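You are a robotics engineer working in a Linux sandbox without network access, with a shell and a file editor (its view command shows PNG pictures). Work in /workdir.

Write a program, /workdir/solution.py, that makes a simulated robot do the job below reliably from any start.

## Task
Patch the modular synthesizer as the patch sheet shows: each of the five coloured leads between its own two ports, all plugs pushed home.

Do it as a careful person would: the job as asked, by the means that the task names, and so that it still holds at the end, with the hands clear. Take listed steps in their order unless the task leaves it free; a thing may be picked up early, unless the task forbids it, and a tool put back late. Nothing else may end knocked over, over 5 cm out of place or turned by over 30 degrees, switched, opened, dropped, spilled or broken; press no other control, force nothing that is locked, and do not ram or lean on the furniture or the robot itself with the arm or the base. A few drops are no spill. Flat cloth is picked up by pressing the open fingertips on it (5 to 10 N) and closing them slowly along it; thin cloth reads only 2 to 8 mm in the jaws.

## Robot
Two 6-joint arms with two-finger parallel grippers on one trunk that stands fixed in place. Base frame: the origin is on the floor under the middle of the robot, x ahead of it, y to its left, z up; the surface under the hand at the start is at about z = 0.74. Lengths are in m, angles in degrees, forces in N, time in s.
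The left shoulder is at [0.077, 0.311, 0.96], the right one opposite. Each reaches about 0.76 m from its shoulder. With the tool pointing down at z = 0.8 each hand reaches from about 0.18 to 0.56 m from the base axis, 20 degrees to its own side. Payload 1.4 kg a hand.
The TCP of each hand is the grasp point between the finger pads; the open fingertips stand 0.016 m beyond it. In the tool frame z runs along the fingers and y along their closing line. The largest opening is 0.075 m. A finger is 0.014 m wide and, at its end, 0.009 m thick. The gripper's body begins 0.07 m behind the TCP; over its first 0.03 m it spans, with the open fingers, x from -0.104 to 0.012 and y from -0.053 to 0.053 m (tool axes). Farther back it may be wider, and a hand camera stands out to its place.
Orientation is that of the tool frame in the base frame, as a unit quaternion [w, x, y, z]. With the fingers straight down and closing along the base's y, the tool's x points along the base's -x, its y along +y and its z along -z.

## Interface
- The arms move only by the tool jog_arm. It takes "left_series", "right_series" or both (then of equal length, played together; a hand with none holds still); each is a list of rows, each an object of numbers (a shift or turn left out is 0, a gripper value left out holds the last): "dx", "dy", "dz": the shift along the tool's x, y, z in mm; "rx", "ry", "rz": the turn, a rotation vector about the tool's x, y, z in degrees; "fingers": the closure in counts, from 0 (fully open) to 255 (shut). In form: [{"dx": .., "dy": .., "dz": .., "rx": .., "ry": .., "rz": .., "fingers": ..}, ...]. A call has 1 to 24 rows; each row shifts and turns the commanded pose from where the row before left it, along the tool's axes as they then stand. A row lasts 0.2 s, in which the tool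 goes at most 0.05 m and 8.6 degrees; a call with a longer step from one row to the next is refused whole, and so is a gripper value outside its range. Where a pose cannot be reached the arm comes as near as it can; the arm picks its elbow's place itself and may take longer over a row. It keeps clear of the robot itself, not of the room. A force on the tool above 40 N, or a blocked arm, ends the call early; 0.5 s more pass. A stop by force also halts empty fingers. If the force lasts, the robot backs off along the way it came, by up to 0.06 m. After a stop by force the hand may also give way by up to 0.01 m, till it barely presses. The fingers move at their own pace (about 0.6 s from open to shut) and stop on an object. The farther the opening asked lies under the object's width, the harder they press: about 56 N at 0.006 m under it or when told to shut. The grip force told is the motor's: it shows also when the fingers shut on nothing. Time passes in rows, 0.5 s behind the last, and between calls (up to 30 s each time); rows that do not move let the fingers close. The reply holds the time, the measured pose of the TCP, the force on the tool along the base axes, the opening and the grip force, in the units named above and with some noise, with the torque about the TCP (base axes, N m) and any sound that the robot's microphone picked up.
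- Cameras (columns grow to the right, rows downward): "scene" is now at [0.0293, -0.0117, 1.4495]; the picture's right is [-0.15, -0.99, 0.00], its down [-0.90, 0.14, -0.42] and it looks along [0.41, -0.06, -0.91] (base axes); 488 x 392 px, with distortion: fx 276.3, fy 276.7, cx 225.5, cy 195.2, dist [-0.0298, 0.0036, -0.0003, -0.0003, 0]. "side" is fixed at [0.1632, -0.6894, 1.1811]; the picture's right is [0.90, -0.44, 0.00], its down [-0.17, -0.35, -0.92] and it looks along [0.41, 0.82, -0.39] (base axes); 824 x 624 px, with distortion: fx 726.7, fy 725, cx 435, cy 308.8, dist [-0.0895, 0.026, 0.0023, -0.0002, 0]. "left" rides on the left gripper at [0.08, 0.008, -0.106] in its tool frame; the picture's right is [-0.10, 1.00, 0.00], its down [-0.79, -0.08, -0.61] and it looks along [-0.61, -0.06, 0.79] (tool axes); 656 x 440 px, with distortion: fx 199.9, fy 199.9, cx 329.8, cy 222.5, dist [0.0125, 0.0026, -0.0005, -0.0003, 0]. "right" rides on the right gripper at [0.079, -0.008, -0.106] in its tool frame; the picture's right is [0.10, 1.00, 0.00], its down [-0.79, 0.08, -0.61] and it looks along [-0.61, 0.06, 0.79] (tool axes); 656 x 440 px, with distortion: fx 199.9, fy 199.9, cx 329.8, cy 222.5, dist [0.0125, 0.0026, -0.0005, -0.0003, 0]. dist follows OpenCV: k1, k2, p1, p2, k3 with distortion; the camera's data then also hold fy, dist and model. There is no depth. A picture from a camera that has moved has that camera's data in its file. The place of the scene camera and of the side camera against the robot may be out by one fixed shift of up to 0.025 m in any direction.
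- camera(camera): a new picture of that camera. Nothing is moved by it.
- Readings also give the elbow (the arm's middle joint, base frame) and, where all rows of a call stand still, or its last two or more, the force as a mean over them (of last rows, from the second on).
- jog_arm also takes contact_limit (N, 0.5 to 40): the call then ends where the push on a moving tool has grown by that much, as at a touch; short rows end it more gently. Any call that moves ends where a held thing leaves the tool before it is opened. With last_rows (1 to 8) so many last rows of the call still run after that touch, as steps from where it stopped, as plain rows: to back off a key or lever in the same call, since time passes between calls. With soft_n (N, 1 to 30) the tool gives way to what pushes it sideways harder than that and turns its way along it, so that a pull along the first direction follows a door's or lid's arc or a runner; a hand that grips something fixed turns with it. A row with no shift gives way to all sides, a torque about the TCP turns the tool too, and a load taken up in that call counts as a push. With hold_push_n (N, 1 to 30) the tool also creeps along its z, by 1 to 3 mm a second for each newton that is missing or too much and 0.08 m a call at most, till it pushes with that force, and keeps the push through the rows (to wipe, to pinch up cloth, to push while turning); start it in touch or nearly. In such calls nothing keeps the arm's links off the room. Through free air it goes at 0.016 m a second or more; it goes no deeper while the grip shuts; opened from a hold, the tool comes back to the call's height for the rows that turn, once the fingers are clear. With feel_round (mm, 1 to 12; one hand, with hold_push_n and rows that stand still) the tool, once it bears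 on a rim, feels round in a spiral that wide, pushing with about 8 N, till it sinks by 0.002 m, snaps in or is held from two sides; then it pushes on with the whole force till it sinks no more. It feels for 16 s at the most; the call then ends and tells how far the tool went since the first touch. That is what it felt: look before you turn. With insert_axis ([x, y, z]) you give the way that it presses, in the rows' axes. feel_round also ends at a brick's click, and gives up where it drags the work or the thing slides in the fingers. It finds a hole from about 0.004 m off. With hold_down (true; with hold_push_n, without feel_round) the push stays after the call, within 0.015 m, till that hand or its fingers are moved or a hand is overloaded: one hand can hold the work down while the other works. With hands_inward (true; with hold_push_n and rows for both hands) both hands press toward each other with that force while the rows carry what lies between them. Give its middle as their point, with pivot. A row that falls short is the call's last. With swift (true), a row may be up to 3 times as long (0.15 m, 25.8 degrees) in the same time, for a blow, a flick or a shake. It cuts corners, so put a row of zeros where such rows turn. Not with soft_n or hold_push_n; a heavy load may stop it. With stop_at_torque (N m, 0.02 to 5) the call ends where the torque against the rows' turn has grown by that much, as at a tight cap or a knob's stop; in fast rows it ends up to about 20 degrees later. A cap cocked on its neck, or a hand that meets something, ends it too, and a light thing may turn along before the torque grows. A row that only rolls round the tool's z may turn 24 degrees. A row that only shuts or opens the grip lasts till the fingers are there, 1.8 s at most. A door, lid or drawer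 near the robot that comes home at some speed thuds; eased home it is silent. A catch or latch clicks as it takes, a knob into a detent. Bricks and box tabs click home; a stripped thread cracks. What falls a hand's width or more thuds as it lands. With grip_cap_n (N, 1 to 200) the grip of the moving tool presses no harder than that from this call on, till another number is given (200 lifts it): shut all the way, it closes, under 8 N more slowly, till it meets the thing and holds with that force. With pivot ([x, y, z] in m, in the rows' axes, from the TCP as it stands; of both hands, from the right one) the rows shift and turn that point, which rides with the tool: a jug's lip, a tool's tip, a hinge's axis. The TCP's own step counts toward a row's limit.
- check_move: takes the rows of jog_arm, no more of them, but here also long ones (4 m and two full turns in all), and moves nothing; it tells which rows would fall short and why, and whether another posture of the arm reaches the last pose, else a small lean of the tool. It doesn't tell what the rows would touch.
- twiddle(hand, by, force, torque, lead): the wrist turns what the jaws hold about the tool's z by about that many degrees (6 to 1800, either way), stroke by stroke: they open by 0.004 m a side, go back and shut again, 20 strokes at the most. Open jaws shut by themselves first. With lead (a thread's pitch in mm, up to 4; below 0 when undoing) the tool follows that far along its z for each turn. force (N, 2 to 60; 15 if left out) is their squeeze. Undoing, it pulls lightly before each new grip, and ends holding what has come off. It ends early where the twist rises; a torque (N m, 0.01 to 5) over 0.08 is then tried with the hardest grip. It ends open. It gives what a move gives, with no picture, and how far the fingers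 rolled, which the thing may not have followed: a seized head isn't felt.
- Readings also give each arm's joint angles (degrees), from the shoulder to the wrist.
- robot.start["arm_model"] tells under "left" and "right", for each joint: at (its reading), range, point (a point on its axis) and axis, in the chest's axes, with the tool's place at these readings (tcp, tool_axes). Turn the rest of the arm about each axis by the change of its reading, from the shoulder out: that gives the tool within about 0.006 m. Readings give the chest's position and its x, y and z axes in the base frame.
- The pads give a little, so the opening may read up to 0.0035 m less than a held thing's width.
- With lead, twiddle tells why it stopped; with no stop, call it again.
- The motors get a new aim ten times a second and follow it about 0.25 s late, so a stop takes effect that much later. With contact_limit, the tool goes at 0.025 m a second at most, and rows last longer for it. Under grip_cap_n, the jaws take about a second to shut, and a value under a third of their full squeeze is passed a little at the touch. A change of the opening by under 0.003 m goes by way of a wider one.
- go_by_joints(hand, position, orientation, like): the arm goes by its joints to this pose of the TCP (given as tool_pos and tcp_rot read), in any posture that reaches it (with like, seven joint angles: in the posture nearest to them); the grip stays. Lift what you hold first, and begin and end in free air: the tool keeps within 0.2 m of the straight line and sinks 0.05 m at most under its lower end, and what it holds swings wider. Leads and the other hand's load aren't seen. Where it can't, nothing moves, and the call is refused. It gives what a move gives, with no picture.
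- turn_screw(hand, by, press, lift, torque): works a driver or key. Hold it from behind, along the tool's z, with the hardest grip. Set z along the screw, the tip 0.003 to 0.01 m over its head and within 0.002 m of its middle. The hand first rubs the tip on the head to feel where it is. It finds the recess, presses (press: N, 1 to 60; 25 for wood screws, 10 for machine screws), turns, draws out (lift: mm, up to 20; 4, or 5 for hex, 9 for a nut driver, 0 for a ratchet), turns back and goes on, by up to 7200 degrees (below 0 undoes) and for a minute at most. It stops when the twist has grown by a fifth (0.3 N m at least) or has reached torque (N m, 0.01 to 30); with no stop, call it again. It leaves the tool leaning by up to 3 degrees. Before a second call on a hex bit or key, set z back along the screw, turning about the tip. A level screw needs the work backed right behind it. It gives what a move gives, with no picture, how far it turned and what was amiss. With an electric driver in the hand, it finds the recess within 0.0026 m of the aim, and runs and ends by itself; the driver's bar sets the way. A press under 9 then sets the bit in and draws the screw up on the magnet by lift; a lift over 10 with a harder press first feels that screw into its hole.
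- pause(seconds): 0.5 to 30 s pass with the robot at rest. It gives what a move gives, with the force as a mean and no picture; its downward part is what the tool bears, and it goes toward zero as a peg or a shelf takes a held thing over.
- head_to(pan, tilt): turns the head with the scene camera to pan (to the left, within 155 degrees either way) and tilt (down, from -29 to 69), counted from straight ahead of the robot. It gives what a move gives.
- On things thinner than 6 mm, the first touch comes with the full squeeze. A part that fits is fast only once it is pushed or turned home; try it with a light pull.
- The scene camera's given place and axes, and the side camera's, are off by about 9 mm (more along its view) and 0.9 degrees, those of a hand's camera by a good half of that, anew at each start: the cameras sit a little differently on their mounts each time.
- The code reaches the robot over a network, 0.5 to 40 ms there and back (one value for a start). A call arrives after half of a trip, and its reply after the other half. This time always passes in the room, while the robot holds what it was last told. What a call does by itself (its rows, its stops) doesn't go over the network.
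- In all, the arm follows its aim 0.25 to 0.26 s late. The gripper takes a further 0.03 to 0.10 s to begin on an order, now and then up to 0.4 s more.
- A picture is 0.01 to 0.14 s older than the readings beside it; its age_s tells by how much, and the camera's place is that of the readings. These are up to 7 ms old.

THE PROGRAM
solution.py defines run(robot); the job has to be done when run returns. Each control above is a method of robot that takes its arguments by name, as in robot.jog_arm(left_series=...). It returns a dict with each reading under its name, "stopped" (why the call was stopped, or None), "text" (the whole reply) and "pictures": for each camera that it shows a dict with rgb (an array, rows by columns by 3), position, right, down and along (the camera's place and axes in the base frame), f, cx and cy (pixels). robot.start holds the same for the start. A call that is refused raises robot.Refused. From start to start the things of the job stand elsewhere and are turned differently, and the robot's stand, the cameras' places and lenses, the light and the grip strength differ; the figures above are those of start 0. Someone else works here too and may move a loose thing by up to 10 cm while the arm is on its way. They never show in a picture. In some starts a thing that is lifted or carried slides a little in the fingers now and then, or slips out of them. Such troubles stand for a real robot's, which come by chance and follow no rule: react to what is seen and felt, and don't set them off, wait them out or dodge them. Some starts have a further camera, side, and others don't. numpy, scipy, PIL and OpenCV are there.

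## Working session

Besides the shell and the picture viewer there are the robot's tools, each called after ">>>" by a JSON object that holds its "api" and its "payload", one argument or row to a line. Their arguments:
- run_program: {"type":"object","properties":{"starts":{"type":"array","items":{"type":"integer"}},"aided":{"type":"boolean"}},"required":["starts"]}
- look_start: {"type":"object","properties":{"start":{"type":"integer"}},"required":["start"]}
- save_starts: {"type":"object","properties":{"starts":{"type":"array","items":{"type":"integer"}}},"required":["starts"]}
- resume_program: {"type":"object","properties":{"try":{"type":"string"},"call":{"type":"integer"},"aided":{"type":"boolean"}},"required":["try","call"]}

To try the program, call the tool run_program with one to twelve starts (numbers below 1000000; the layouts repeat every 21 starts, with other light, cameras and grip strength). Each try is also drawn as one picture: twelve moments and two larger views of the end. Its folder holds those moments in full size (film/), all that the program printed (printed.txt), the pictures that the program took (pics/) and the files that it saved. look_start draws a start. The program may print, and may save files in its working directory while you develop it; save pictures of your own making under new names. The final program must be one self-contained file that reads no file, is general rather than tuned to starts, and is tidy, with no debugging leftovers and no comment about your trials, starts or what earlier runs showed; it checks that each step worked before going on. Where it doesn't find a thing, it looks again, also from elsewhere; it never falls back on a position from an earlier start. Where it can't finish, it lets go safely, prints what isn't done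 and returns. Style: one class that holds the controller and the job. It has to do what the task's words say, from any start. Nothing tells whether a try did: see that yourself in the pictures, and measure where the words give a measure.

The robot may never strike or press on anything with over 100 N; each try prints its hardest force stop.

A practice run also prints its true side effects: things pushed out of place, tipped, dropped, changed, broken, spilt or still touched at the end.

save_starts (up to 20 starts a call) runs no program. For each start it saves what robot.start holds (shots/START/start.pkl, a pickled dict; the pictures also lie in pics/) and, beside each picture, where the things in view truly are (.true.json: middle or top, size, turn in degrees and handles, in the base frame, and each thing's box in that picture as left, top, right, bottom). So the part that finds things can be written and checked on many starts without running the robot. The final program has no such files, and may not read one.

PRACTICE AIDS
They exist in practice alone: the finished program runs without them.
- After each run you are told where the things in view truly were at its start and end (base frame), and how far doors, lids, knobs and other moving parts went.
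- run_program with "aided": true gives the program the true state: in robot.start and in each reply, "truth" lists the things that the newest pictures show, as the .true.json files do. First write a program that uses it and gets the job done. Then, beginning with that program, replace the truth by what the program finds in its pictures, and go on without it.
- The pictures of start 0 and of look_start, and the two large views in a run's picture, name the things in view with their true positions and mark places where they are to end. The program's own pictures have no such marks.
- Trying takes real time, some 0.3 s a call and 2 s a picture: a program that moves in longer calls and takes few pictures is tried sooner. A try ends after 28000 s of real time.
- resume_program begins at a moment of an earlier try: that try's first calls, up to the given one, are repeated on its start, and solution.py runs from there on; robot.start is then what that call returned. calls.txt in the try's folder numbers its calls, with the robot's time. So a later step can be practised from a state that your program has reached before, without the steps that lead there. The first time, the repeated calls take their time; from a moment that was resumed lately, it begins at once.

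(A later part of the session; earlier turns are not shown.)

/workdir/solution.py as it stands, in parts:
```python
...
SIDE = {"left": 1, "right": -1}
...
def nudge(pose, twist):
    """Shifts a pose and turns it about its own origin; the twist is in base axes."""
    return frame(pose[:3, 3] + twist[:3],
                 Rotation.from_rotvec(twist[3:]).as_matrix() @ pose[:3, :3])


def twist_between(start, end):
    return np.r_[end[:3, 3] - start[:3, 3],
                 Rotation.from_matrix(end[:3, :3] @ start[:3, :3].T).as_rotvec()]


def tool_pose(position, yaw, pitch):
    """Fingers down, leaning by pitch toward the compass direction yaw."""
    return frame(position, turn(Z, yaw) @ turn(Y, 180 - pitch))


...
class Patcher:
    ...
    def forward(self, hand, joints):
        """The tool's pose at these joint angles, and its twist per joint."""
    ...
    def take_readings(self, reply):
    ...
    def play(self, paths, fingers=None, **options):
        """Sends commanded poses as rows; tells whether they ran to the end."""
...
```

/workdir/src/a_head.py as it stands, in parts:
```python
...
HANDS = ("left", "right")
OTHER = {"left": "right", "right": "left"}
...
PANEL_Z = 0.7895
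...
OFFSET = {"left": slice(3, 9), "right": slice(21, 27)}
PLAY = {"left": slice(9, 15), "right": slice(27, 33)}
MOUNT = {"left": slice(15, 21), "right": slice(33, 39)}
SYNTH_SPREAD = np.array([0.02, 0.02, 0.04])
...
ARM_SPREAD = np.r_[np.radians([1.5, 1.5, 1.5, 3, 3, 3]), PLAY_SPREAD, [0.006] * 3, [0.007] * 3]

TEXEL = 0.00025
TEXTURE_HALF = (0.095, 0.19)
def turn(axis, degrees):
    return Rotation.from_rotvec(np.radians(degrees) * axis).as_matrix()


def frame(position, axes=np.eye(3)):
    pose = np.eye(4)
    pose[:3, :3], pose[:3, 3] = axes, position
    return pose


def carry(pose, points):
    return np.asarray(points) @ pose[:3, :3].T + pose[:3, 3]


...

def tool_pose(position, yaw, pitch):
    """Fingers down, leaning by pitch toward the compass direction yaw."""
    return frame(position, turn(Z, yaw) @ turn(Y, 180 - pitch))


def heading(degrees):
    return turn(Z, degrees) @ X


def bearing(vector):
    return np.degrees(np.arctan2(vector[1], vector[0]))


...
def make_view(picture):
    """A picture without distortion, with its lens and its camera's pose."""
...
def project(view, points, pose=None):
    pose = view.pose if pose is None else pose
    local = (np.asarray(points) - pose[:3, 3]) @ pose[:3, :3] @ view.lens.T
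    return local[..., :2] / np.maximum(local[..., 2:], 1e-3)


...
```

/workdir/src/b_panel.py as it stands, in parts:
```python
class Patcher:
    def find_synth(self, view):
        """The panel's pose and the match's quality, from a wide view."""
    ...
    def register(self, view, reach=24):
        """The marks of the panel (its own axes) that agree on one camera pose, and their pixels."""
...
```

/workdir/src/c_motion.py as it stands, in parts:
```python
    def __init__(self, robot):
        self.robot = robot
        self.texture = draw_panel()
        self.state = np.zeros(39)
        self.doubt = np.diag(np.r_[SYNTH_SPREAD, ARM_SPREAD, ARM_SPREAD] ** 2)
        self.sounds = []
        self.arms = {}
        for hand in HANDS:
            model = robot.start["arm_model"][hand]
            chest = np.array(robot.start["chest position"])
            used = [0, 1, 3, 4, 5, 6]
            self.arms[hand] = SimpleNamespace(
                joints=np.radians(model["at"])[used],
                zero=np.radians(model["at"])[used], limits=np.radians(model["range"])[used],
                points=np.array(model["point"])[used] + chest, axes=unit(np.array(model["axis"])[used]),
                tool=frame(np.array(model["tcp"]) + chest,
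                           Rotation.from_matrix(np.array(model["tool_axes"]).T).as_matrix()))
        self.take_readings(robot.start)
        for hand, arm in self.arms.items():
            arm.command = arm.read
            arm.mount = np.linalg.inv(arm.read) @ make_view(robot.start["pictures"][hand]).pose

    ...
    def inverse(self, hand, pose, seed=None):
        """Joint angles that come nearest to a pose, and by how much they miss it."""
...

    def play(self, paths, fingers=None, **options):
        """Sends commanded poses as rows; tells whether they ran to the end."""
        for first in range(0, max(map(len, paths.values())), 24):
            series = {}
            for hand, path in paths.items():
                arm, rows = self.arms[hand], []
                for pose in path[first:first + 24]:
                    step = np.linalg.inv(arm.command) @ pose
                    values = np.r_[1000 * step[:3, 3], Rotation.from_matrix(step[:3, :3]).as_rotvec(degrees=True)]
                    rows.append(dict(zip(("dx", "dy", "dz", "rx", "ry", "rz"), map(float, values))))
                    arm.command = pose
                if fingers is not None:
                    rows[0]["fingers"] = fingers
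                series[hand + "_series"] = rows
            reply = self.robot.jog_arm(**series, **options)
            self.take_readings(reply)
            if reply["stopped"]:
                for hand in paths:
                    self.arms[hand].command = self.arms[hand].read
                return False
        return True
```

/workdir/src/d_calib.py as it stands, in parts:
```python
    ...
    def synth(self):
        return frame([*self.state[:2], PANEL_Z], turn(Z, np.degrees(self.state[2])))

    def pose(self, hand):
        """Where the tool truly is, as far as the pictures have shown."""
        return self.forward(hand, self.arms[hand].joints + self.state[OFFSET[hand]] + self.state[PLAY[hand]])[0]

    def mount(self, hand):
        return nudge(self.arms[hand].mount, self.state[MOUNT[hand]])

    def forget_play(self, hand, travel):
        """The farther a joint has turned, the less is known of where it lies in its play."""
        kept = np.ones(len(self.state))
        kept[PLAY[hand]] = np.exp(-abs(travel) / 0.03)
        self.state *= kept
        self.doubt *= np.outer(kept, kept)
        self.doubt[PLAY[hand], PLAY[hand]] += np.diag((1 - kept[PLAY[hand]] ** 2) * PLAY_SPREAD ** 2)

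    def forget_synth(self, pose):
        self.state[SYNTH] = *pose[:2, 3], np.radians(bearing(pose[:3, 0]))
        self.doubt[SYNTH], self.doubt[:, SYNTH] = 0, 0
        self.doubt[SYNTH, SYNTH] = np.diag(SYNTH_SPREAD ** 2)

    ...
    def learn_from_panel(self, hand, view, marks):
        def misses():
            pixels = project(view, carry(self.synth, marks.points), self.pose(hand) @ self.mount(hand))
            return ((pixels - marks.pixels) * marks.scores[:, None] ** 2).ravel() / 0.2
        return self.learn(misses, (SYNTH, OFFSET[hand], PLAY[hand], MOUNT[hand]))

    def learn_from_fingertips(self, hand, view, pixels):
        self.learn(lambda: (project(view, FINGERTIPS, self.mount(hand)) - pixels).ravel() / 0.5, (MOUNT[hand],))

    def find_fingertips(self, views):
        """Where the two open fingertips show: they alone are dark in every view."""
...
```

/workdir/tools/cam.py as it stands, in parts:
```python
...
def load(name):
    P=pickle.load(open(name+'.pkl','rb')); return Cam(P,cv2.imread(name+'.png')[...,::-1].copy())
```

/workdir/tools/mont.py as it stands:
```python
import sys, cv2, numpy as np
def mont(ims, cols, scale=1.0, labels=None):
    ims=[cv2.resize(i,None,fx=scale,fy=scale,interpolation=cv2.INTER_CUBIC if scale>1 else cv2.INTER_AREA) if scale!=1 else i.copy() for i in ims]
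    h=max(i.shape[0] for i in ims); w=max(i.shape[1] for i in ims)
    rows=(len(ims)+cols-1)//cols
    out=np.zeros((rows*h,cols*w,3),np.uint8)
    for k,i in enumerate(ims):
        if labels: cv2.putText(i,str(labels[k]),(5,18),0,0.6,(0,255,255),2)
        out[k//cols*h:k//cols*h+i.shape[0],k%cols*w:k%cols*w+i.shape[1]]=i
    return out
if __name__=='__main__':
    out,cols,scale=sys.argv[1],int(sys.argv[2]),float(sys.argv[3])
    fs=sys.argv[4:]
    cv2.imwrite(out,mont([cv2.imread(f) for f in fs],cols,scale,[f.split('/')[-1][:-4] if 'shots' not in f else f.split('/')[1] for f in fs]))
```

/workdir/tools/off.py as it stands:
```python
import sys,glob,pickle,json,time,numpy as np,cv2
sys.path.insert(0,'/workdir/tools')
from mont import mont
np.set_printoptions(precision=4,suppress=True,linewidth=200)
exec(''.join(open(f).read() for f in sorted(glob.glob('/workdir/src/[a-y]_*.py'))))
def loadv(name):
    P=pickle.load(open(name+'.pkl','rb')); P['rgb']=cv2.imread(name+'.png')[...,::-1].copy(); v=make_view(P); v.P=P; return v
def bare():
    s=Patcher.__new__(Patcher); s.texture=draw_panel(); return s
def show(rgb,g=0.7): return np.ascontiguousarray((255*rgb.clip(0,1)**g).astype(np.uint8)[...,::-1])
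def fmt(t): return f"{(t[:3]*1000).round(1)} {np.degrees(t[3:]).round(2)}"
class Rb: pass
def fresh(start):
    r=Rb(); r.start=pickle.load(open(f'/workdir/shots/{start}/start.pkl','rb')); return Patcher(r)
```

```bash
cd /workdir && cat > /tmp/fit2.py <<'E'
exec(open('/workdir/tools/off.py').read())
ALL={}
for run in (13,14):
    s=fresh(run)
    d=f'runs/017_start{run}'; names=sorted(f[:-4] for f in glob.glob(d+'/*.pkl'))
    s.forget_synth(s.find_synth(loadv(names[0]))[0])
    V={h:[loadv(n) for n in names if '_'+h in n] for h in HANDS}
    for h in HANDS: s.learn_from_fingertips(h,V[h][0],s.find_fingertips(V[h][:4]))
    D=[]; last={h:s.arms[h].joints for h in HANDS}
    for k in range(16):
      for h in HANDS:
        v=V[h][k]; a=s.arms[h]; dq=v.P['joints']-a.joints; s.forget_play(h,dq); a.joints=v.P['joints']
        v.pose=s.pose(h)@s.mount(h); m=s.register(v,30 if k<2 else 12)
        if m is None: continue
        s.learn_from_panel(h,v,m); del v.rgb,v.grey
        D.append((h,a.joints,dq,s.inverse(h,v.P['command'],a.joints)[0]-a.joints,v.lens,m.points,m.pixels,m.scores))
    ALL[run]=(D,s.state.copy())
pickle.dump(ALL,open('/tmp/all.pkl','wb'))
a=s.arms['left']; print(a.points,a.axes,a.tool,np.degrees(a.zero))
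E
python /tmp/fit2.py
cat > /tmp/fit3.py <<'E'
exec(open('/workdir/tools/off.py').read())
ALL=pickle.load(open('/tmp/all.pkl','rb'))
def grav(s,h,q):
    arm=s.arms[h]; turns=Rotation.from_rotvec(arm.axes*(q-arm.zero)[:,None]).as_matrix()
    moved,P,A=np.eye(4),[],[]
    for p,ax,r in zip(arm.points,arm.axes,turns):
        P.append(carry(moved,p));A.append(moved[:3,:3]@ax);moved=moved@frame(p-r@p,r)
    T=moved@arm.tool
    M=[(1,1.2,(P[1]+P[2])/2),(2,1.0,(P[2]+P[3])/2),(3,0.5,P[4]),(5,1.0,carry(T,[0,0,-0.1]))]
    return np.array([sum(A[i]@np.cross(c-P[i],-9.8*m*Z) for j,m,c in M if j>=i) for i in range(6)])
for run,(D,st) in ALL.items():
    s=fresh(run); G=[grav(s,d[0],d[1]) for d in D]
    if run==13: print(np.array(G)[::2].round(2))
    for feats in ([],['g'],['d'],['e'],['g','d'],['g','e'],['g','d','e']):
        def res(x,show=False):
            s.state=x[:39].copy(); out=[]; c=x[39:].reshape(-1,6)
            for (h,q,dq,e,lens,pts,px,sc),g in zip(D,G):
                F={'g':g,'d':np.clip(dq/0.01,-1,1),'e':np.degrees(e)*3}
                s.arms[h].joints=q; s.state[PLAY[h]]=sum([np.radians(c[i])*F[f] for i,f in enumerate(feats)],np.zeros(6))
                v=SimpleNamespace(lens=lens)
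                out.append(((project(v,carry(s.synth,pts),s.pose(h)@s.mount(h))-px)*sc[:,None]**2).ravel())
            o=np.concatenate(out)
            sp=np.r_[SYNTH_SPREAD,ARM_SPREAD,ARM_SPREAD]; m0=np.zeros(39); m0[:3]=st[:3]
            for h in HANDS: m0[MOUNT[h]][:3]=st[MOUNT[h]][:3]; sp[MOUNT[h]][:3]=0.0005
            if show: return np.sqrt((o**2).mean())
            return np.r_[o,0.5*(x[:39]-m0)/sp,x[39:]*0.5]
        x=least_squares(res,np.r_[st,np.zeros(6*len(feats))],x_scale=np.r_[[0.01]*39,[0.3]*6*len(feats)],max_nfev=6).x
        print(run,feats,round(res(x,True),3),x[:2],np.degrees(x[2]).round(2),x[39:].round(2))
E
python /tmp/fit3.py
```

```text
[[0.06   0.3002 0.9191]
 [0.0775 0.2905 0.96  ]
 [0.1247 0.2644 1.2184]
 [0.3454 0.1424 1.2171]
 [0.3801 0.1232 1.1432]
 [0.3456 0.1423 1.1078]] [[ 0.      0.     -1.    ]
 [ 0.4839  0.8751  0.    ]
 [ 0.4839  0.8751  0.    ]
 [ 0.4839  0.8751  0.    ]
 [ 0.8751 -0.4839  0.0016]
 [-0.0019 -0.0003  1.    ]] [[-1.      0.0037  0.0019  0.3018]
 [ 0.0037  1.      0.0003  0.1425]
 [-0.0019  0.0003 -1.      0.9768]
 [ 0.      0.      0.      1.    ]] [28.94 11.78 92.27 75.86 90.07 28.73]
[[ 0.    5.52  4.86 -0.08 -0.    0.  ]
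 [ 0.    8.1   5.01  0.07 -0.02 -0.  ]
 [ 0.    8.86  4.9   0.23  0.15 -0.  ]
 [ 0.    9.15  4.5   0.23  0.15 -0.  ]
 [ 0.    9.21  4.31  0.22  0.15 -0.  ]
 [ 0.    5.49  4.2   1.32  0.05 -0.  ]
 [ 0.    6.94  4.46  1.34  0.04  0.  ]
 [ 0.    7.58  4.28  1.22  0.13  0.  ]
 [ 0.    7.2   4.63  1.32  0.05  0.  ]
 [ 0.    8.71  5.03  1.32  0.06  0.  ]
 [ 0.    8.98  4.69  1.32  0.06  0.  ]
 [ 0.    9.04  4.68  1.32  0.06  0.  ]
 [ 0.    9.08  4.71  1.32  0.05  0.  ]
 [ 0.    9.01  4.65  1.31  0.06  0.  ]
 [ 0.    8.98  4.69  1.32  0.06  0.  ]
 [ 0.    8.06  4.25  1.31  0.05  0.  ]]
13 [] 0.895 [ 0.5529 -0.1076] 3.97 []
13 ['g'] 0.82 [ 0.5516 -0.1069] 4.23 [ 0.    0.15 -0.3   0.38 -0.24 -0.56]
13 ['d'] 0.598 [ 0.5545 -0.1113] 3.67 [-0.15 -0.04  0.    0.   -0.04 -0.16]
13 ['e'] 0.596 [ 0.5541 -0.1097] 3.89 [-0.16 -0.03  0.   -0.01  0.07 -0.22]
13 ['g', 'd'] 0.553 [ 0.5543 -0.1087] 3.9 [ 0.    0.1  -0.19  0.38  2.6  -0.1  -0.15 -0.04 -0.01 -0.01 -0.04 -0.14]
13 ['g', 'e'] 0.549 [ 0.5532 -0.1068] 4.16 [ 0.    0.11 -0.15  0.36  1.73  0.06 -0.16 -0.03 -0.01 -0.01  0.06 -0.15]
13 ['g', 'd', 'e'] 0.5 [ 0.5541 -0.1079] 4.01 [-0.    0.08 -0.1   0.43  2.67  0.1  -0.09  0.   -0.06 -0.11 -0.06 -0.08 -0.08 -0.03  0.03  0.05  0.07 -0.16]
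14 [] 0.951 [ 0.5616 -0.0347] 3.71 []
14 ['g'] 0.849 [ 0.5598 -0.0352] 3.83 [-0.    0.17 -0.31  0.5  -0.97 -0.17]
14 ['d'] 0.62 [ 0.5616 -0.0363] 3.69 [-0.14 -0.02  0.02  0.02 -0.06 -0.21]
14 ['e'] 0.762 [ 0.562  -0.0323] 3.92 [-0.19 -0.03 -0.02 -0.05 -0.15 -0.18]
14 ['g', 'd'] 0.547 [ 0.5626 -0.0356] 3.75 [-0.    0.11 -0.3   0.49  1.96  0.34 -0.14 -0.02 -0.    0.01 -0.05 -0.12]
14 ['g', 'e'] 0.695 [ 0.5613 -0.0323] 4.03 [-0.    0.13 -0.25  0.48 -0.3   0.17 -0.19 -0.03 -0.02 -0.03 -0.17 -0.1 ]
14 ['g', 'd', 'e'] 0.492 [ 0.5631 -0.034 ] 3.85 [ 0.    0.1  -0.29  0.48  1.9   0.45 -0.13 -0.02 -0.    0.02 -0.1  -0.02 -0.08 -0.01 -0.02 -0.03 -0.05 -0.14]
```

```bash
cd /workdir && cat > /tmp/lag.py <<'E'
exec(open('/workdir/tools/off.py').read())
ALL=pickle.load(open('/tmp/all.pkl','rb'))
for run,(D,st) in ALL.items():
  for hh in HANDS[:1+(run==13)]:
    for h,q,dq,e,*_ in D:
        if h==hh: print(run,h[0],np.degrees(dq).round(1),np.degrees(e).round(2))
E
python /tmp/lag.py; python - <<'E'
import json
t=json.load(open('/workdir/shots/1/pics/000_scene.true.json'))
for x in t[:40]:
    if 'lead' not in x['name'] and 'plug' not in x['name'] or 'red' in x['name']: print(x)
E
```

```text
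13 l [-47.6 -19.6  23.7  -8.8   0.2 -47.4] [-0.12 -0.24  0.18  0.11 -0.35 -0.1 ]
13 l [ 15.2  17.9 -15.9  -6.8  -1.1  -4.2] [ 0.39  0.34 -0.41 -0.03  0.01 -0.19]
13 l [ 22.7   7.   10.2 -19.6   9.6  40.7] [ 0.08  0.49 -0.25  0.13  0.38  0.41]
13 l [  0.    5.8   5.4 -11.3   0.3   0.4] [ 0.07  0.29  0.31 -0.16  0.1  -0.02]
13 l [ 0.1  2.3  1.6 -3.5 -0.1  0. ] [-0.03  0.36  0.02 -0.28  0.21 -0.05]
13 l [ -4.1 -28.6  49.  -65.1 -22.3 -45.8] [-0.25 -0.21 -0.03  0.03 -0.42 -0.14]
13 l [  1.5   9.  -12.7   2.9   1.1   0.8] [ 0.17  0.25 -0.6   0.65  0.14  0.18]
13 l [ -5.9   6.2  -5.7   6.1 -20.9 -16.2] [-0.16  0.37 -0.25  0.22 -0.34 -0.33]
13 l [ 13.7  12.8 -29.1   9.5  44.3  30.9] [ 0.11  0.57 -0.89  0.69  0.14  0.35]
13 l [ -4.6   8.7 -15.5   6.2  -3.7  -2.3] [-0.09  0.37 -0.84  0.94 -0.15  0.05]
13 l [-0.1  3.4  0.9 -4.3 -0.   0.1] [-0.03  0.41 -0.43  0.41 -0.12 -0.04]
13 l [-0.1  0.6 -0.5  0.2 -0.1 -0.2] [-0.19  0.46 -1.06  0.79 -0.27 -0.04]
13 l [-0.4 -0.   0.1 -0.1 -0.3 -0.2] [-0.13 -0.   -0.19  0.38 -0.23 -0.01]
13 l [ 0.4  0.1 -0.   0.1  0.2  0.1] [ 0.33  0.06 -0.42  0.47  0.25  0.31]
13 l [ 0.  -0.3  0.1  0.3 -0.1 -0.1] [ 0.14 -0.47 -0.2   0.67  0.18  0.27]
13 l [ 3.1 -4.3 10.8 -5.9  2.6  1.7] [ 0.14 -0.43 -0.05  0.14  0.19  0.29]
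13 r [ -7.    2.5   6.1 -13.6   0.5  -6.9] [-0.19  0.06  0.26 -0.27 -0.13 -0.07]
13 r [ 15.3  18.  -15.5  -7.4  -0.9  -4.1] [ 0.23  0.53 -0.72  0.2  -0.02 -0.24]
13 r [ 22.5   7.4   9.3 -18.6   9.8  40.9] [ 0.07  0.31  0.27 -0.6   0.06  0.18]
13 r [  0.2   5.6   5.6 -11.4  -0.1   0.3] [-0.09  0.28  0.61 -0.72  0.13 -0.09]
13 r [ -4.3 -28.6  49.1 -65.1 -22.6 -45.8] [-0.18 -0.39  0.38 -0.41 -0.24 -0.19]
13 r [  1.5   8.8 -12.3   2.5   1.1   0.6] [ 0.23  0.31 -0.58  0.54  0.25  0.32]
13 r [ -5.8   6.3  -5.4   5.6 -20.8 -15.9] [-0.17  0.34 -0.6   0.67 -0.27 -0.5 ]
13 r [-16.3  -5.6   1.9  -1.7  18.7  14.3] [-0.23 -0.43 -0.34  0.33  0.17  0.45]
13 r [ -2.1   8.7 -15.2   6.3  -1.3  -0.9] [-0.12  0.67 -0.65  0.06 -0.16  0.18]
13 r [-0.   5.   0.6 -5.5  0.1  0.1] [-0.1   0.38  0.14 -0.47 -0.21  0.08]
13 r [-0.1  0.6 -0.5  0.2 -0.2 -0. ] [-0.1   0.38 -0.46 -0.13 -0.11  0.04]
13 r [ 0.4  0.  -0.4  0.1  0.3  0. ] [ 0.11  0.48 -0.23 -0.2   0.04  0.32]
13 r [-0.4 -0.1  0.8 -0.3 -0.4 -0.2] [-0.26 -0.24  0.33 -0.4  -0.19  0.06]
13 r [ 0.2 -0.6  0.   0.4  0.1  0.2] [-0.21 -0.4   0.05  0.2  -0.03  0.04]
13 r [ 0.8 -3.9 10.5 -6.2  0.8  0.4] [ 0.23 -0.49  0.49 -0.64  0.21  0.36]
14 l [-28.7  -6.9   6.6  -4.5   0.4 -28.1] [-0.21 -0.42  0.45 -0.11 -0.49 -0.53]
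14 l [ 15.5  18.2 -15.7  -7.1  -1.   -4.2] [-0.04 -0.08 -0.35  0.08 -0.26 -0.6 ]
14 l [ 22.2   6.1  11.  -19.9   9.3  40.5] [ 0.12  0.99 -1.04  0.56  0.39  0.24]
14 l [ -3.9 -28.4  48.6 -64.7 -21.7 -45.4] [-0.42 -0.2  -0.23  0.35 -0.74 -0.27]
14 l [  1.4   8.8 -13.1   3.5   1.1   0.6] [ 0.07  0.44 -0.39  0.32 -0.16  0.25]
14 l [ -5.9   6.3  -4.9   4.6 -21.  -15.9] [-0.21  0.43 -0.9   1.37 -0.54 -0.52]
14 l [  6.1   6.3 -18.    5.   37.7  26.6] [-0.01  0.22 -0.33  0.5   0.13  0.36]
14 l [ -4.    8.1 -14.4   6.1  -3.1  -1.9] [-0.34  0.8  -1.11  0.75 -0.43 -0.08]
14 l [-0.1  4.3  0.2 -4.3  0.1  0.1] [-0.27  0.38 -0.05 -0.04 -0.51 -0.13]
14 l [-0.2  0.7 -0.7  0.2 -0.3 -0.2] [-0.32  0.25 -0.49  0.32 -0.44 -0.09]
14 l [-0.6 -0.1  0.2 -0.2 -0.4 -0.3] [-0.19  0.   -0.02  0.19 -0.35 -0.01]
14 l [ 0.4  0.1  0.1 -0.1  0.1  0.1] [ 0.29 -0.12  0.02  0.28  0.26  0.39]
14 l [-0.  -0.5  0.3  0.4  0.1 -0. ] [ 0.09 -0.48 -0.06  0.59  0.02  0.32]
14 l [ 2.5 -4.1 10.7 -6.2  1.9  1.2] [ 0.35 -0.4  -0.05  0.13  0.47  0.66]Traceback (most recent call last):
  File "<stdin>", line 3, in <module>
KeyError: slice(None, 40, None)
```

```bash
cd /workdir && python - <<'E'
import json
t=json.load(open('/workdir/shots/1/pics/000_scene.true.json'))
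print(t.keys() if isinstance(t,dict) else 0)
for k,v in t.items():
    if isinstance(v,list):
        for x in v:
            if 'lead' not in x['name'] and 'plug' not in x['name'] or 'red' in x['name']: print(x)
E
cat > e3.py <<'E'

def run(robot):
    s=Patcher(robot); np.set_printoptions(precision=1,suppress=True,linewidth=200); f=open('log.txt','w')
    def go(h,T):
        a=s.arms[h]; t=twist_between(a.command,T); n=int(max(1,np.ceil(np.linalg.norm(t[:3])/.04),np.ceil(np.linalg.norm(t[3:])/.13)))
        s.play({h:[nudge(a.command,t*k/n) for k in range(1,n+1)]})
    for h in HANDS:
        T=tool_pose([0.33,0.3*SIDE[h],0.98],0,5); x,y,z,w=Rotation.from_matrix(T[:3,:3]).as_quat()
        r=robot.go_by_joints(hand=h,position=list(map(float,T[:3,3])),orientation=[float(v) for v in(w,x,y,z)]); s.take_readings(r); s.arms[h].command=T
    h='left'; a=s.arms[h]; rng=np.random.default_rng(0)
    def err(T): t=twist_between(a.read,T); return t
    def txt(t): return f"{t[:3]*1000} {np.degrees(t[3:])}"
    for p,yaw in(([.5,.1,.87],-30),([.53,-.15,.87],-42)):
      for mode in 'abc':
        T=tool_pose(p,yaw,60); go(h,nudge(T,np.r_[-.03,.02,.04,0,0,0])); go(h,T); print(mode,txt(err(T)),file=f)
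        C=T
        for k in range(5):
            if k>2: T=nudge(T,np.r_[rng.normal(0,.0015,2),0,0,0,0])
            if mode=='a':
                C=nudge(C,err(T)); s.play({h:[C]})
            else:
                if k: C=nudge(C,err(T))
                q=s.inverse(h,C,a.joints)[0]; J=s.forward(h,q)[1]; up=np.linalg.solve(J,np.r_[Z,0,0,0])
                if mode=='b':
                    d=up*0.006+np.radians([.8,.8,.8,1.2,1.2,1.2])*np.where(abs(up)>0.3,np.sign(up),1)
                    s.play({h:[s.forward(h,q+d*u)[0] for u in(1,1,.5,.2,0)]})
                else:
                    d=np.radians([.8,.8,1,1,1,1])*np.where(abs(up)>0.3,np.sign(up),1)
                    s.play({h:[s.forward(h,q+d*u)[0] for u in(1,1,-.8,-.8,.6,.6,-.45,-.45,.3,.3,-.15,0)]})
            print('  ',txt(err(T)),np.degrees(s.inverse(h,a.command,a.joints)[0]-a.joints),file=f)
        s.take_readings(robot.pause(seconds=3)); print('   p',txt(err(T)),file=f)
E
cat src/[a-y]_*.py e3.py > solution.py
```

```text
dict_keys(['time_s', 'things'])
{'name': 'red synth lead', 'centre': [0.304, -0.059, 0.743], 'corners': [[0.25, -0.04, 0.742], [0.248, -0.073, 0.742], [0.375, -0.083, 0.745], [0.377, -0.042, 0.745]], 'top_z': 0.745, 'box': [242, 206, 263, 252]}
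{'name': 'red plug', 'centre': [0.4, -0.043, 0.746], 'size': [0.011, 0.011, 0.051], 'yaw': -93.0, 'tilt': 90, 'foot_top_z': [0.74, 0.751], 'box': [245, 192, 250, 206]}
{'name': 'red plug', 'centre': [0.398, -0.085, 0.746], 'size': [0.011, 0.011, 0.051], 'yaw': -93.0, 'tilt': 90, 'foot_top_z': [0.74, 0.751], 'box': [260, 193, 264, 208]}
{'name': 'low block', 'centre': [0.305, 0.368, 0.755], 'size': [0.04, 0.04, 0.03], 'yaw': -94.0, 'tilt': 0, 'foot_top_z': [0.74, 0.77], 'box': [90, 208, 112, 227]}
```

>>> {"api": "run_program", "payload": {
  "starts": [1],
  "aided": true
}}

```text
start 1: the program ran to its end; ended at 90 s after 50 calls; force stops 0; side effects: none; picture: runs/018_start1/film.png
truly, at the start (base frame, m): red synth lead middle [0.304, -0.059, 0.743]; red plug middle [0.4, -0.043, 0.746], turned -93.0 degrees; red plug middle [0.398, -0.085, 0.746], turned -93.0 degrees; yellow synth lead middle [0.39, 0.304, 0.743]; yellow plug middle [0.488, 0.304, 0.746], turned -103.0 degrees; yellow plug middle [0.479, 0.263, 0.746], turned -103.0 degrees; green synth lead middle [0.453, -0.21, 0.743]; green plug middle [0.551, -0.203, 0.746], turned -98.0 degrees; green plug middle [0.545, -0.245, 0.746], turned -98.0 degrees; blue synth lead middle [0.302, 0.119, 0.743]; blue plug middle [0.395, 0.149, 0.746], turned -84.0 degrees; blue plug middle [0.399, 0.108, 0.746], turned -84.0 degrees; white synth lead middle [0.279, 0.039, 0.743]; white plug middle [0.371, 0.073, 0.746], turned -82.0 degrees; white plug middle [0.377, 0.031, 0.746], turned -82.0 degrees; low block middle [0.305, 0.368, 0.755], turned -94.0 degrees
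truly, at the end (base frame, m): red synth lead middle [0.304, -0.059, 0.743]; red plug middle [0.4, -0.043, 0.746], turned -93.0 degrees; red plug middle [0.398, -0.085, 0.746], turned -93.0 degrees; yellow synth lead middle [0.39, 0.304, 0.743]; yellow plug middle [0.488, 0.304, 0.746], turned -103.0 degrees; yellow plug middle [0.479, 0.263, 0.746], turned -103.0 degrees; green synth lead middle [0.453, -0.21, 0.743]; green plug middle [0.551, -0.203, 0.746], turned -98.0 degrees; green plug middle [0.545, -0.245, 0.746], turned -98.0 degrees; blue synth lead middle [0.302, 0.119, 0.743]; blue plug middle [0.395, 0.149, 0.746], turned -84.0 degrees; blue plug middle [0.399, 0.108, 0.746], turned -84.0 degrees; white synth lead middle [0.279, 0.039, 0.743]; white plug middle [0.371, 0.073, 0.746], turned -82.0 degrees; white plug middle [0.377, 0.031, 0.746], turned -82.0 degrees; modular synthesizer middle [0.556, 0.048, 0.766], turned -86.0 degrees
```

```bash
cd /workdir && cat runs/018*/log.txt
```

```text
a [ 2.1 -2.8 -0.9] [0.1 0.  0.3]
   [-1.4  1.3 -0.4] [ 0.1  0.1 -0.1] [ 0.2  0.4 -0.4  0.1  0.4  0.1]
   [-1.5  1.2 -0.1] [ 0.1  0.1 -0.1] [ 0.1  0.1 -0.   0.2  0.1  0. ]
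   [-0.2 -0.4  1.4] [-0.  -0.2 -0.2] [ 0.2 -0.1  0.   0.2  0.1 -0.1]
   [0.6 0.1 1.7] [-0.1 -0.3 -0. ] [ 0.1 -0.3  0.   0.1 -0.  -0.2]
   [ 1.4 -0.   1.6] [-0.2 -0.2 -0.1] [-0.1 -0.3 -0.1  0.  -0.3 -0.2]
   p [ 1.3 -0.   1.5] [-0.1 -0.3 -0. ]
b [ 2.1 -2.7 -1.7] [-0.  -0.2  0.1]
   [-1.2  1.2 -4.1] [ 0.2  0.1 -0.1] [-0.1  0.4  0.5 -0.8 -0.1 -0.2]
   [ 0.   0.7 -0.1] [-0.2  0.3 -0.2] [-0.3  0.4  0.4 -0.4 -0.6 -0.2]
   [-0.1  0.2 -0.1] [ 0.1 -0.4  0.1] [-0.3  0.4  0.8 -1.1 -0.3 -0.3]
   [ 1.2 -0.9  1.4] [0.1 0.1 0. ] [-0.2  0.4  0.2 -0.4 -0.2 -0.3]
   [-0.6 -0.6  0.6] [-0.   0.1 -0.2] [-0.1  0.2  0.1 -0.1 -0.4 -0.3]
   p [-0.5 -0.7  0.7] [-0.   0.1 -0.2]
c [ 1.5 -1.9 -0.7] [-0.3 -0.1  0.1]
   [ 0.2 -1.  -0.2] [-0.1 -0.  -0.2] [ 0.   0.1 -0.1 -0.1 -0.2 -0. ]
   [-0.3  1.   0.3] [0.1 0.  0.2] [ 0. -0.  0.  0.  0. -0.]
   [-0.2 -0.9  0.2] [ 0.1  0.1 -0.1] [ 0.1 -0.  -0.2  0.4 -0.  -0.1]
   [ 1.   0.4 -0.6] [-0.2 -0.2  0.2] [ 0.   0.2 -0.1 -0.2 -0.   0.1]
   [-0.4  0.2 -0.5] [ 0.1 -0.  -0.1] [ 0.   0.2 -0.  -0.2  0.  -0. ]
   p [-0.4  0.3 -0.5] [ 0.1 -0.  -0.1]
a [ 3.3  4.  -2.3] [0.  0.2 0. ]
   [-1.8 -0.7 -2.3] [ 0.1  0.2 -0.2] [-0.4  0.3  0.3 -0.2 -0.6 -0.1]
   [-1.3 -1.4  0.7] [-0.1 -0.1 -0.1] [-0.3  0.2  0.5 -0.4 -0.5 -0.1]
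   [0.  0.1 1.5] [-0.1 -0.1  0. ] [-0.3 -0.   0.6 -0.4 -0.5 -0. ]
   [-0.9 -3.3  7.7] [-0.5 -0.5 -0.1] [ 0.1 -0.6  0.3 -0.3 -0.3  0.1]
   [ 0.   0.5 -2.5] [0.4 0.  0.2] [ 0.1 -0.3  0.1 -0.1  0.1 -0.1]
   p [ 0.1  0.6 -2.5] [0.4 0.  0.2]
b [ 2.7  0.3 -3.4] [ 0.   0.1 -0.3]
   [ 2.6  2.7 -6.7] [ 0.4  0.2 -0. ] [-0.4  0.7 -0.1 -0.3 -0.3 -0.3]
   [-2.1 -0.3 -0.7] [0.1 0.1 0. ] [-0.2  0.6  0.3 -0.3 -0.1 -0.2]
   [0.9 0.1 0.8] [-0.  -0.1 -0. ] [-0.3  0.6  0.1 -0.3 -0.2 -0.3]
   [-0.7  0.5 -1.7] [-0.   0.3  0. ] [-0.3  0.6  0.3 -0.2 -0.4 -0.1]
   [ 0.2 -0.7  0.6] [ 0.2 -0.4 -0.1] [-0.2  0.7  0.1 -0.3 -0.2 -0.5]
   p [-0.3 -1.3  1.2] [ 0.1 -0.3 -0.2]
c [ 2.4  1.2 -2.3] [0.1 0.  0. ]
   [0.9 1.3 0. ] [ 0.  -0.2  0. ] [-0.1 -0.1  0.3 -0.4  0.  -0.2]
   [-0.5 -1.2 -1.8] [-0.1  0.2 -0. ] [-0.   0.2  0.1 -0.4 -0.   0. ]
   [ 1.2  2.2 -0.4] [0.1 0.  0. ] [-0.3  0.1  0.3 -0.4 -0.2 -0.2]
   [-0.6 -1.7  2.1] [-0.2 -0.2 -0. ] [-0.1 -0.   0.3 -0.6 -0.1 -0.1]
   [-1.3  1.1 -3.5] [ 0.4  0.3 -0. ] [-0.1  0.1  0.6 -0.5 -0.1 -0.1]
   p [-1.3  1.1 -3.3] [0.4 0.4 0.1]
```

```bash
cd /workdir && python - <<'E'
s=open('src/c_motion.py').read()
i=s.index("    def play(")
s=s[:i]+'''    def play(self, paths, fingers=None, **options):
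        """Sends commanded poses as rows, cutting long steps; tells whether they ran to the end."""
        series = {hand: [] for hand in paths}
        for poses in zip(*paths.values()):
            twists = [twist_between(self.arms[hand].command, pose) for hand, pose in zip(paths, poses)]
            cuts = int(np.linalg.norm(np.reshape(twists, (-1, 2, 3)) / [[0.047], [0.142]], axis=2).max()) + 1
            for hand, twist in zip(paths, twists):
                arm = self.arms[hand]
                for _ in range(cuts):
                    pose = nudge(arm.command, twist / cuts)
                    step = np.linalg.inv(arm.command) @ pose
                    values = np.r_[1000 * step[:3, 3], Rotation.from_matrix(step[:3, :3]).as_rotvec(degrees=True)]
                    row = dict(zip(("dx", "dy", "dz", "rx", "ry", "rz"), map(float, values)))
                    series[hand].append(row if fingers is None else {**row, "fingers": fingers})
                    arm.command = pose
        for first in range(0, max(map(len, series.values())), 24):
            reply = self.robot.jog_arm(**{hand + "_series": rows[first:first + 24]
                                          for hand, rows in series.items()}, **options)
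            self.take_readings(reply)
            if reply["stopped"]:
                for hand in paths:
                    self.arms[hand].command = self.arms[hand].read
                return False
        return True

    def motor_angles(self, hand, pose):
        """The joint readings at which the tool truly has this pose."""
        joints = self.inverse(hand, pose, self.arms[hand].joints)[0]
        return joints - self.state[OFFSET[hand]] - self.state[PLAY[hand]]

    def move(self, pace=1.0, fingers=None, **routes):
        """Takes the hands together through their stances (x, y, z, yaw, pitch)."""
        corners = np.array([np.vstack([self.arms[hand].stance, route]) for hand, route in routes.items()])
        paths = {hand: [] for hand in routes}
        for start, end in zip(corners.swapaxes(0, 1), corners.swapaxes(0, 1)[1:]):
            span = end - start
            rows = max(np.linalg.norm(span[:, :3], axis=1).max() / 0.04,
                       np.linalg.norm(span[:, 3:], axis=1).max() / 7.5)
            for share in np.linspace(0, 1, int(rows / pace) + 2)[1:]:
                for hand, stance in zip(routes, start + share * span):
                    paths[hand].append(self.forward(hand, self.motor_angles(hand, tool_pose(stance)))[0])
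        done = self.play(paths, fingers)
        for hand, route in zip(routes, corners):
            self.arms[hand].stance = route[-1] if done else stance_of(self.pose(hand))
        return done

    def settle(self, hand, within=0.0015):
        """Brings a hand to rest on its stance against the friction of its joints."""
        arm = self.arms[hand]
        goal = tool_pose(arm.stance)
        for _ in range(4):
            miss = twist_between(self.pose(hand), goal)
            if np.linalg.norm(miss[:3]) < within:
                break
            slopes = self.forward(hand, arm.joints)[1] * np.r_[1, 1, 1, 0.1, 0.1, 0.1][:, None]
            needed = np.linalg.solve(slopes.T @ slopes + 1e-3 * np.eye(6), slopes.T @ np.r_[miss[:3], 0.1 * miss[3:]])
            lead = self.inverse(hand, arm.command, arm.joints)[0] - arm.joints
            way = np.sign(needed)
            push = np.where(abs(needed) > 0.0007, way * np.maximum(way * lead, 0.6 * FRICTION_LAG), 0.5 * lead)
            self.play({hand: [self.forward(hand, arm.joints + needed + push)[0]]})

    def grip(self, hand, fingers):
        self.play({hand: [self.arms[hand].command]}, fingers)
'''
s=s.replace("            arm.command = arm.read\n            arm.mount","            arm.command, arm.stance = arm.read, stance_of(arm.read)\n            arm.mount")
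open('src/c_motion.py','w').write(s)
s=open('src/a_head.py').read()
s=s.replace('''def tool_pose(position, yaw, pitch):
    """Fingers down, leaning by pitch toward the compass direction yaw."""
    return frame(position, turn(Z, yaw) @ turn(Y, 180 - pitch))
''','''def tool_pose(stance):
    """A stance is x, y, z, yaw, pitch: fingers down, then leaning by pitch toward the bearing yaw."""
    return frame(stance[:3], turn(Z, stance[3]) @ turn(Y, 180 - stance[4]))


def stance_of(pose):
    yaw = bearing(np.cross(pose[:3, 1], Z))
    return np.r_[pose[:3, 3], yaw, np.degrees(np.arctan2(pose[:3, 2] @ heading(yaw), -pose[2, 2]))]


def sided(hand, stances):
    """Stances are written for the left hand and mirrored for the right."""
    return np.array(stances, float) * [1, SIDE[hand], 1, SIDE[hand], 1]
''')
s=s.replace('''TEXEL = 0.00025''','''FRICTION_LAG = np.radians([0.2, 0.4, 0.4, 0.4, 0.25, 0.3])
JOINT_STIFFNESS = np.array([80, 80, 80, 20, 10, 10])
OPEN, AJAR, SHUT = 0, 150, 255

TEXEL = 0.00025''')
open('src/a_head.py','w').write(s)
E
cat > src/e_look.py <<'E'

    def picture(self, camera):
        reply = self.robot.camera(camera=camera)
        return make_view(reply["pictures"][camera])

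    def place_view(self, hand, view, reach=14):
        """Gives a hand's view its true pose, learning from the panel where that shows."""
        view.pose = self.pose(hand) @ self.mount(hand)
        view.marks = self.register(view, reach)
        if view.marks:
            view.surprise = self.learn_from_panel(hand, view, view.marks)
            view.pose = self.pose(hand) @ self.mount(hand)
        return view

    def look(self, hand):
        return self.place_view(hand, self.picture(hand))

    def prepare(self):
        """Parks the arms, finds the synthesizer and learns how arms and cameras truly stand."""
        for hand, arm in self.arms.items():
            arm.stance = sided(hand, PARK)
            arm.command = tool_pose(arm.stance)
            x, y, z, w = map(float, Rotation.from_matrix(arm.command[:3, :3]).as_quat())
            self.take_readings(self.robot.go_by_joints(
                hand=hand, position=list(map(float, arm.stance[:3])), orientation=[w, x, y, z]))
        self.robot.head_to(pan=0, tilt=58)
        self.forget_synth(self.find_synth(self.picture("scene"))[0])
        views = {hand: [make_view(self.robot.start["pictures"][hand])] for hand in HANDS}
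        for stance in SURVEY:
            self.move(**{hand: sided(hand, stance) for hand in HANDS})
            for hand in HANDS:
                views[hand].append(self.place_view(hand, self.picture(hand), 36))
        for hand in HANDS:
            self.learn_from_fingertips(hand, views[hand][0], self.find_fingertips(views[hand]))
        self.move(**{hand: sided(hand, PARK) for hand in HANDS})
E
python - <<'E'
s=open('/workdir/src/a_head.py').read()
s=s.replace('''TEXEL = 0.00025''','''PARK = (0.32, 0.30, 0.98, -10, 15)
SURVEY = ((0.40, 0.17, 0.98, -10, 10), (0.36, 0.16, 0.90, -45, 55), (0.44, 0.15, 0.88, 5, 30))

TEXEL = 0.00025''')
open('/workdir/src/a_head.py','w').write(s)
E
cat > tools/devhead.py <<'E'

import pickle
np.set_printoptions(precision=4,suppress=True,linewidth=200)
LOG=open('log.txt','w')
def log(*a): print(*a,file=LOG,flush=True)
class Spy:
    def __init__(s,robot): s.r=robot; s.start=robot.start; s.Refused=robot.Refused; s.calls=0; s.time=0; s.after=None
    def __getattr__(s,n):
        f=getattr(s.r,n)
        def g(**k):
            r=f(**k); s.calls+=1; s.last=r; s.time=r.get('time',s.time)
            if r.get('stopped'): log('  STOP',s.calls,r['stopped'])
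            if n!='camera':
              for l in r['text'].split('\n'):
                if l and not l.startswith(('time','left_','right_','chest','head ','stops so','truth')) and 'joints allow' not in l: log('  >',s.calls,l[:200])
            return r
        return g
class Dev(Patcher):
    n=0; tag=''; truth=None; synth_true=None
    def picture(s,cam):
        v=Patcher.picture(s,cam); r=s.robot.last; P=dict(r['pictures'][cam]); s.truth=P['truth']=r.get('truth')
        for t in s.truth or []:
            if t['name']=='modular synthesizer': s.synth_true=frame([*t['centre'][:2],PANEL_Z],turn(Z,t['yaw']+90))
        s.name=f"{s.n:03d}_{cam}_{s.tag or s.robot.calls}"; s.n+=1; P['synth_true']=s.synth_true; P['call']=s.robot.calls; s.P=P
        cv2.imwrite(s.name+'.png',P['rgb'][...,::-1]); s.dump(); return v
    def dump(s):
        P={k:v for k,v in s.P.items() if k!='rgb'}; P['ctl']=s.ctl(); pickle.dump(P,open(s.name+'.pkl','wb'))
    def ctl(s): return {k:v for k,v in s.__dict__.items() if k not in('robot','texture','P','truth')}
    def place_view(s,h,v,*a):
        T0=np.linalg.inv(s.synth)@s.pose(h); v=Patcher.place_view(s,h,v,*a); t=twist_between(T0,np.linalg.inv(s.synth)@s.pose(h))
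        log('  look',s.name,(len(v.marks.points),round(v.surprise,1),(t[:3]*1000).round(1)) if v.marks else None); s.dump(); return v
    def plugs(s,col):
        M=s.synth@np.linalg.inv(s.synth_true) if s.synth_true is not None else np.eye(4); out=[]
        for t in s.truth:
            if t['name']==col+' plug':
                a=np.radians(t['tilt']); out.append((carry(M,t['centre']),M[:3,:3]@(heading(t['yaw']+90)*np.sin(a)-Z*np.cos(a))))
        return out
    def snap(s,cam,tag):
        s.tag=tag
        try: v=s.look(cam) if cam in HANDS else s.picture(cam)
        except s.robot.Refused: v=None
        s.tag=''; return v
    def mark(s,tag): log('==',tag,'call',s.robot.calls,'t',s.robot.time,[(h,s.arms[h].width,s.arms[h].force) for h in HANDS]); pickle.dump(s.ctl(),open(f'ctl_{s.robot.calls}.pkl','wb'))
    def settle(s,h,*a):
        e=lambda: ((s.pose(h)[:3,3]-s.arms[h].stance[:3])*1000).round(1); a0=e(); c=s.robot.calls; Patcher.settle(s,h,*a); log('  settle',h,a0,'->',e(),s.robot.calls-c)
E
cat > e4.py <<'E'

TH=60
def take(s,h,col,yaw):
    s.move(**{h:[[*(np.array([.38,0,.86])-.10*heading(yaw)),yaw,TH]]},fingers=60)
    s.robot.pause(seconds=1); s.snap(h,'far'); c,a=min(s.plugs(col),key=lambda p:p[0][2]); log('hang',c,a)
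    t=c-.009*heading(yaw)+.003*Z
    s.move(**{h:[[*(t-.045*heading(yaw)),yaw,TH]]}); s.snap(h,'near'); c,a=min(s.plugs(col),key=lambda p:p[0][2]); log('hang',c,a)
    t=c-.009*heading(yaw)+.003*Z
    s.move(pace=.5,**{h:[[*t,yaw,TH]]}); s.settle(h); s.snap(h,'round'); s.grip(h,SHUT); s.snap(h,'held'); inhand(s,h,col); s.mark('took')
def inhand(s,h,col):
    T=np.linalg.inv(s.pose(h)); c,a=min(s.plugs(col),key=lambda p:np.linalg.norm(carry(T,p[0]))); c,a=carry(T,c),T[:3,:3]@a
    log('inhand',h,(c*1000).round(1),np.degrees(np.arctan2(a[0],a[2])).round(1)); return c,a
def run(robot):
    s=Dev(Spy(robot)); s.prepare(); s.mark('prepared'); col='red'
    s.snap('scene','all'); c,a=s.plugs(col)[0]; A='left' if c[1]>0 else 'right'; B=OTHER[A]; yaw=bearing(a)
    s.move(**{A:[[*c[:2],.92,yaw,20],[*(c-.01*a)[:2],.83,yaw,20]]},fingers=AJAR); s.snap(A,'over')
    c,a=min(s.plugs(col),key=lambda p:np.linalg.norm(p[0]-c)); p=(c-.004*a)[:2]
    s.move(**{A:[[*p,.775,yaw,20]]}); s.settle(A); s.snap(A,'low'); s.move(pace=.3,**{A:[[*p,.752,yaw,20]]}); log('down',s.pose(A)[:3,3]); s.grip(A,SHUT); s.mark('picked')
    s.move(pace=.6,**{A:[[*p,.80,yaw,20],[p[0]-.02,p[1],1.0,yaw/2,50],[.40,p[1],1.17,-20*SIDE[A],75],sided(A,(.39,0,1.19,-35,75))]}); s.snap('side','hang'); s.mark('hung')
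    take(s,B,col,-45*SIDE[B]); s.snap('side','took')
    s.move(pace=.6,**{A:sided(A,[(.42,.12,1.13,-35,75),(.42,.15,1.05,-35,70),(.42,.15,.99,-35,60)]),B:sided(B,[(.35,.04,.90,-52,50),(.34,.07,1.0,-55,28),(.34,.07,1.08,-55,10)])})
    s.snap('side','swapped'); s.snap('scene','swapped'); s.grip(A,60); s.move(**{A:sided(A,[(.36,.20,.95,-40,60)])}); s.robot.pause(seconds=2); s.snap('side','let'); s.mark('let go')
    take(s,A,col,-45*SIDE[A]); s.snap('side','took2')
    s.move(pace=.6,**{A:sided(A,[(.36,.05,.88,-50,TH),(.38,.10,.89,-45,TH)]),B:sided(B,[(.38,.08,1.05,-50,25),(.38,.10,.89,-45,TH)])})
    for c in('side','scene','left','right'): s.snap(c,'both')
    for h in HANDS: inhand(s,h,col)
    s.mark('both')
E
cat > mk.sh <<'E'
cd /workdir; cat src/[a-y]_*.py tools/devhead.py $1 > solution.py; python -m py_compile solution.py
E
sh mk.sh e4.py
```

```text
(no output)
```

>>> {"api": "run_program", "payload": {
  "starts": [1,0],
  "aided": true
}}

```text
start 1: the program ran to its end; ended at 62 s after 60 calls; force stops 0; side effects: ms red lead a is still touched; ms red lead b is still touched; picture: runs/019_start1/film.png
truly, at the start (base frame, m): red synth lead middle [0.304, -0.059, 0.743]; red plug middle [0.4, -0.043, 0.746], turned -93.0 degrees; red plug middle [0.398, -0.085, 0.746], turned -93.0 degrees; yellow synth lead middle [0.39, 0.304, 0.743]; yellow plug middle [0.488, 0.304, 0.746], turned -103.0 degrees; yellow plug middle [0.479, 0.263, 0.746], turned -103.0 degrees; green synth lead middle [0.453, -0.21, 0.743]; green plug middle [0.551, -0.203, 0.746], turned -98.0 degrees; green plug middle [0.545, -0.245, 0.746], turned -98.0 degrees; blue synth lead middle [0.302, 0.119, 0.743]; blue plug middle [0.395, 0.149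, 0.746], turned -84.0 degrees; blue plug middle [0.399, 0.108, 0.746], turned -84.0 degrees; white synth lead middle [0.279, 0.039, 0.743]; white plug middle [0.371, 0.073, 0.746], turned -82.0 degrees; white plug middle [0.377, 0.031, 0.746], turned -82.0 degrees; low block middle [0.305, 0.368, 0.755], turned -94.0 degrees
truly, at the end (base frame, m): red synth lead middle [0.407, -0.002, 0.963]; red plug middle [0.388, -0.09, 0.882], turned 91.0 degrees; red plug middle [0.39, 0.095, 0.89], turned 134.0 degrees; yellow synth lead middle [0.39, 0.304, 0.743]; yellow plug middle [0.488, 0.304, 0.746], turned -103.0 degrees; yellow plug middle [0.479, 0.263, 0.746], turned -103.0 degrees; green synth lead middle [0.453, -0.21, 0.743]; green plug middle [0.551, -0.203, 0.746], turned -98.0 degrees; green plug middle [0.545, -0.245, 0.746], turned -98.0 degrees; blue synth lead middle [0.302, 0.119, 0.743]; blue plug middle [0.395, 0.149, 0.746], turned -84.0 degrees; blue plug middle [0.399, 0.108, 0.746], turned -84.0 degrees; white synth lead middle [0.279, 0.039, 0.743]; white plug middle [0.371, 0.073, 0.746], turned -82.0 degrees; white plug middle [0.377, 0.031, 0.746], turned -82.0 degrees; modular synthesizer middle [0.556, 0.048, 0.766], turned -86.0 degrees
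truly, parts that move: brown mailer left inner wall turns from 90 (shut) to 0 (open) degrees: -0 at the start, -0 to -0 on the way, -0 at the end

start 0: the program ran to its end; ended at 66 s after 63 calls; force stops 0; side effects: ms red lead b is still touched; picture: runs/019_start0/film.png
truly, at the start (base frame, m): red synth lead middle [0.291, -0.078, 0.744]; red plug middle [0.389, -0.08, 0.746], turned -101.0 degrees; red plug middle [0.374, -0.133, 0.746], turned -112.0 degrees; yellow synth lead middle [0.287, 0.204, 0.743]; yellow plug middle [0.384, 0.219, 0.746], turned -94.0 degrees; yellow plug middle [0.381, 0.177, 0.746], turned -94.0 degrees; green synth lead middle [0.431, -0.277, 0.743]; green plug middle [0.517, -0.23, 0.746], turned -74.0 degrees; green plug middle [0.529, -0.27, 0.746], turned -74.0 degrees; blue synth lead middle [0.294, 0.107, 0.743]; blue plug middle [0.391, 0.108, 0.746], turned -101.0 degrees; blue plug middle [0.383, 0.067, 0.746], turned -101.0 degrees; white synth lead middle [0.316, -0.049, 0.743]; white plug middle [0.39, 0.016, 0.746], turned -62.0 degrees; white plug middle [0.411, -0.021, 0.746], turned -61.0 degrees; low block middle [0.305, 0.395, 0.755], turned -86.0 degrees
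truly, at the end (base frame, m): red synth lead middle [0.409, 0.037, 0.864]; red plug middle [0.423, 0.017, 0.75], turned 100.0 degrees; red plug middle [0.397, 0.092, 0.89], turned 134.0 degrees; yellow synth lead middle [0.287, 0.204, 0.743]; yellow plug middle [0.384, 0.219, 0.746], turned -94.0 degrees; yellow plug middle [0.381, 0.177, 0.746], turned -94.0 degrees; green synth lead middle [0.431, -0.277, 0.743]; green plug middle [0.517, -0.23, 0.746], turned -74.0 degrees; green plug middle [0.529, -0.27, 0.746], turned -74.0 degrees; blue synth lead middle [0.294, 0.107, 0.743]; blue plug middle [0.391, 0.108, 0.746], turned -101.0 degrees; blue plug middle [0.383, 0.067, 0.746], turned -101.0 degrees; white synth lead middle [0.316, -0.049, 0.743]; white plug middle [0.39, 0.016, 0.746], turned -62.0 degrees; white plug middle [0.411, -0.021, 0.746], turned -61.0 degrees; modular synthesizer middle [0.553, 0.022, 0.766], turned -91.0 degrees
truly, parts that move: brown mailer left inner wall turns from 90 (shut) to 0 (open) degrees: -0 at the start, -0 to -0 on the way, -0 at the end
```

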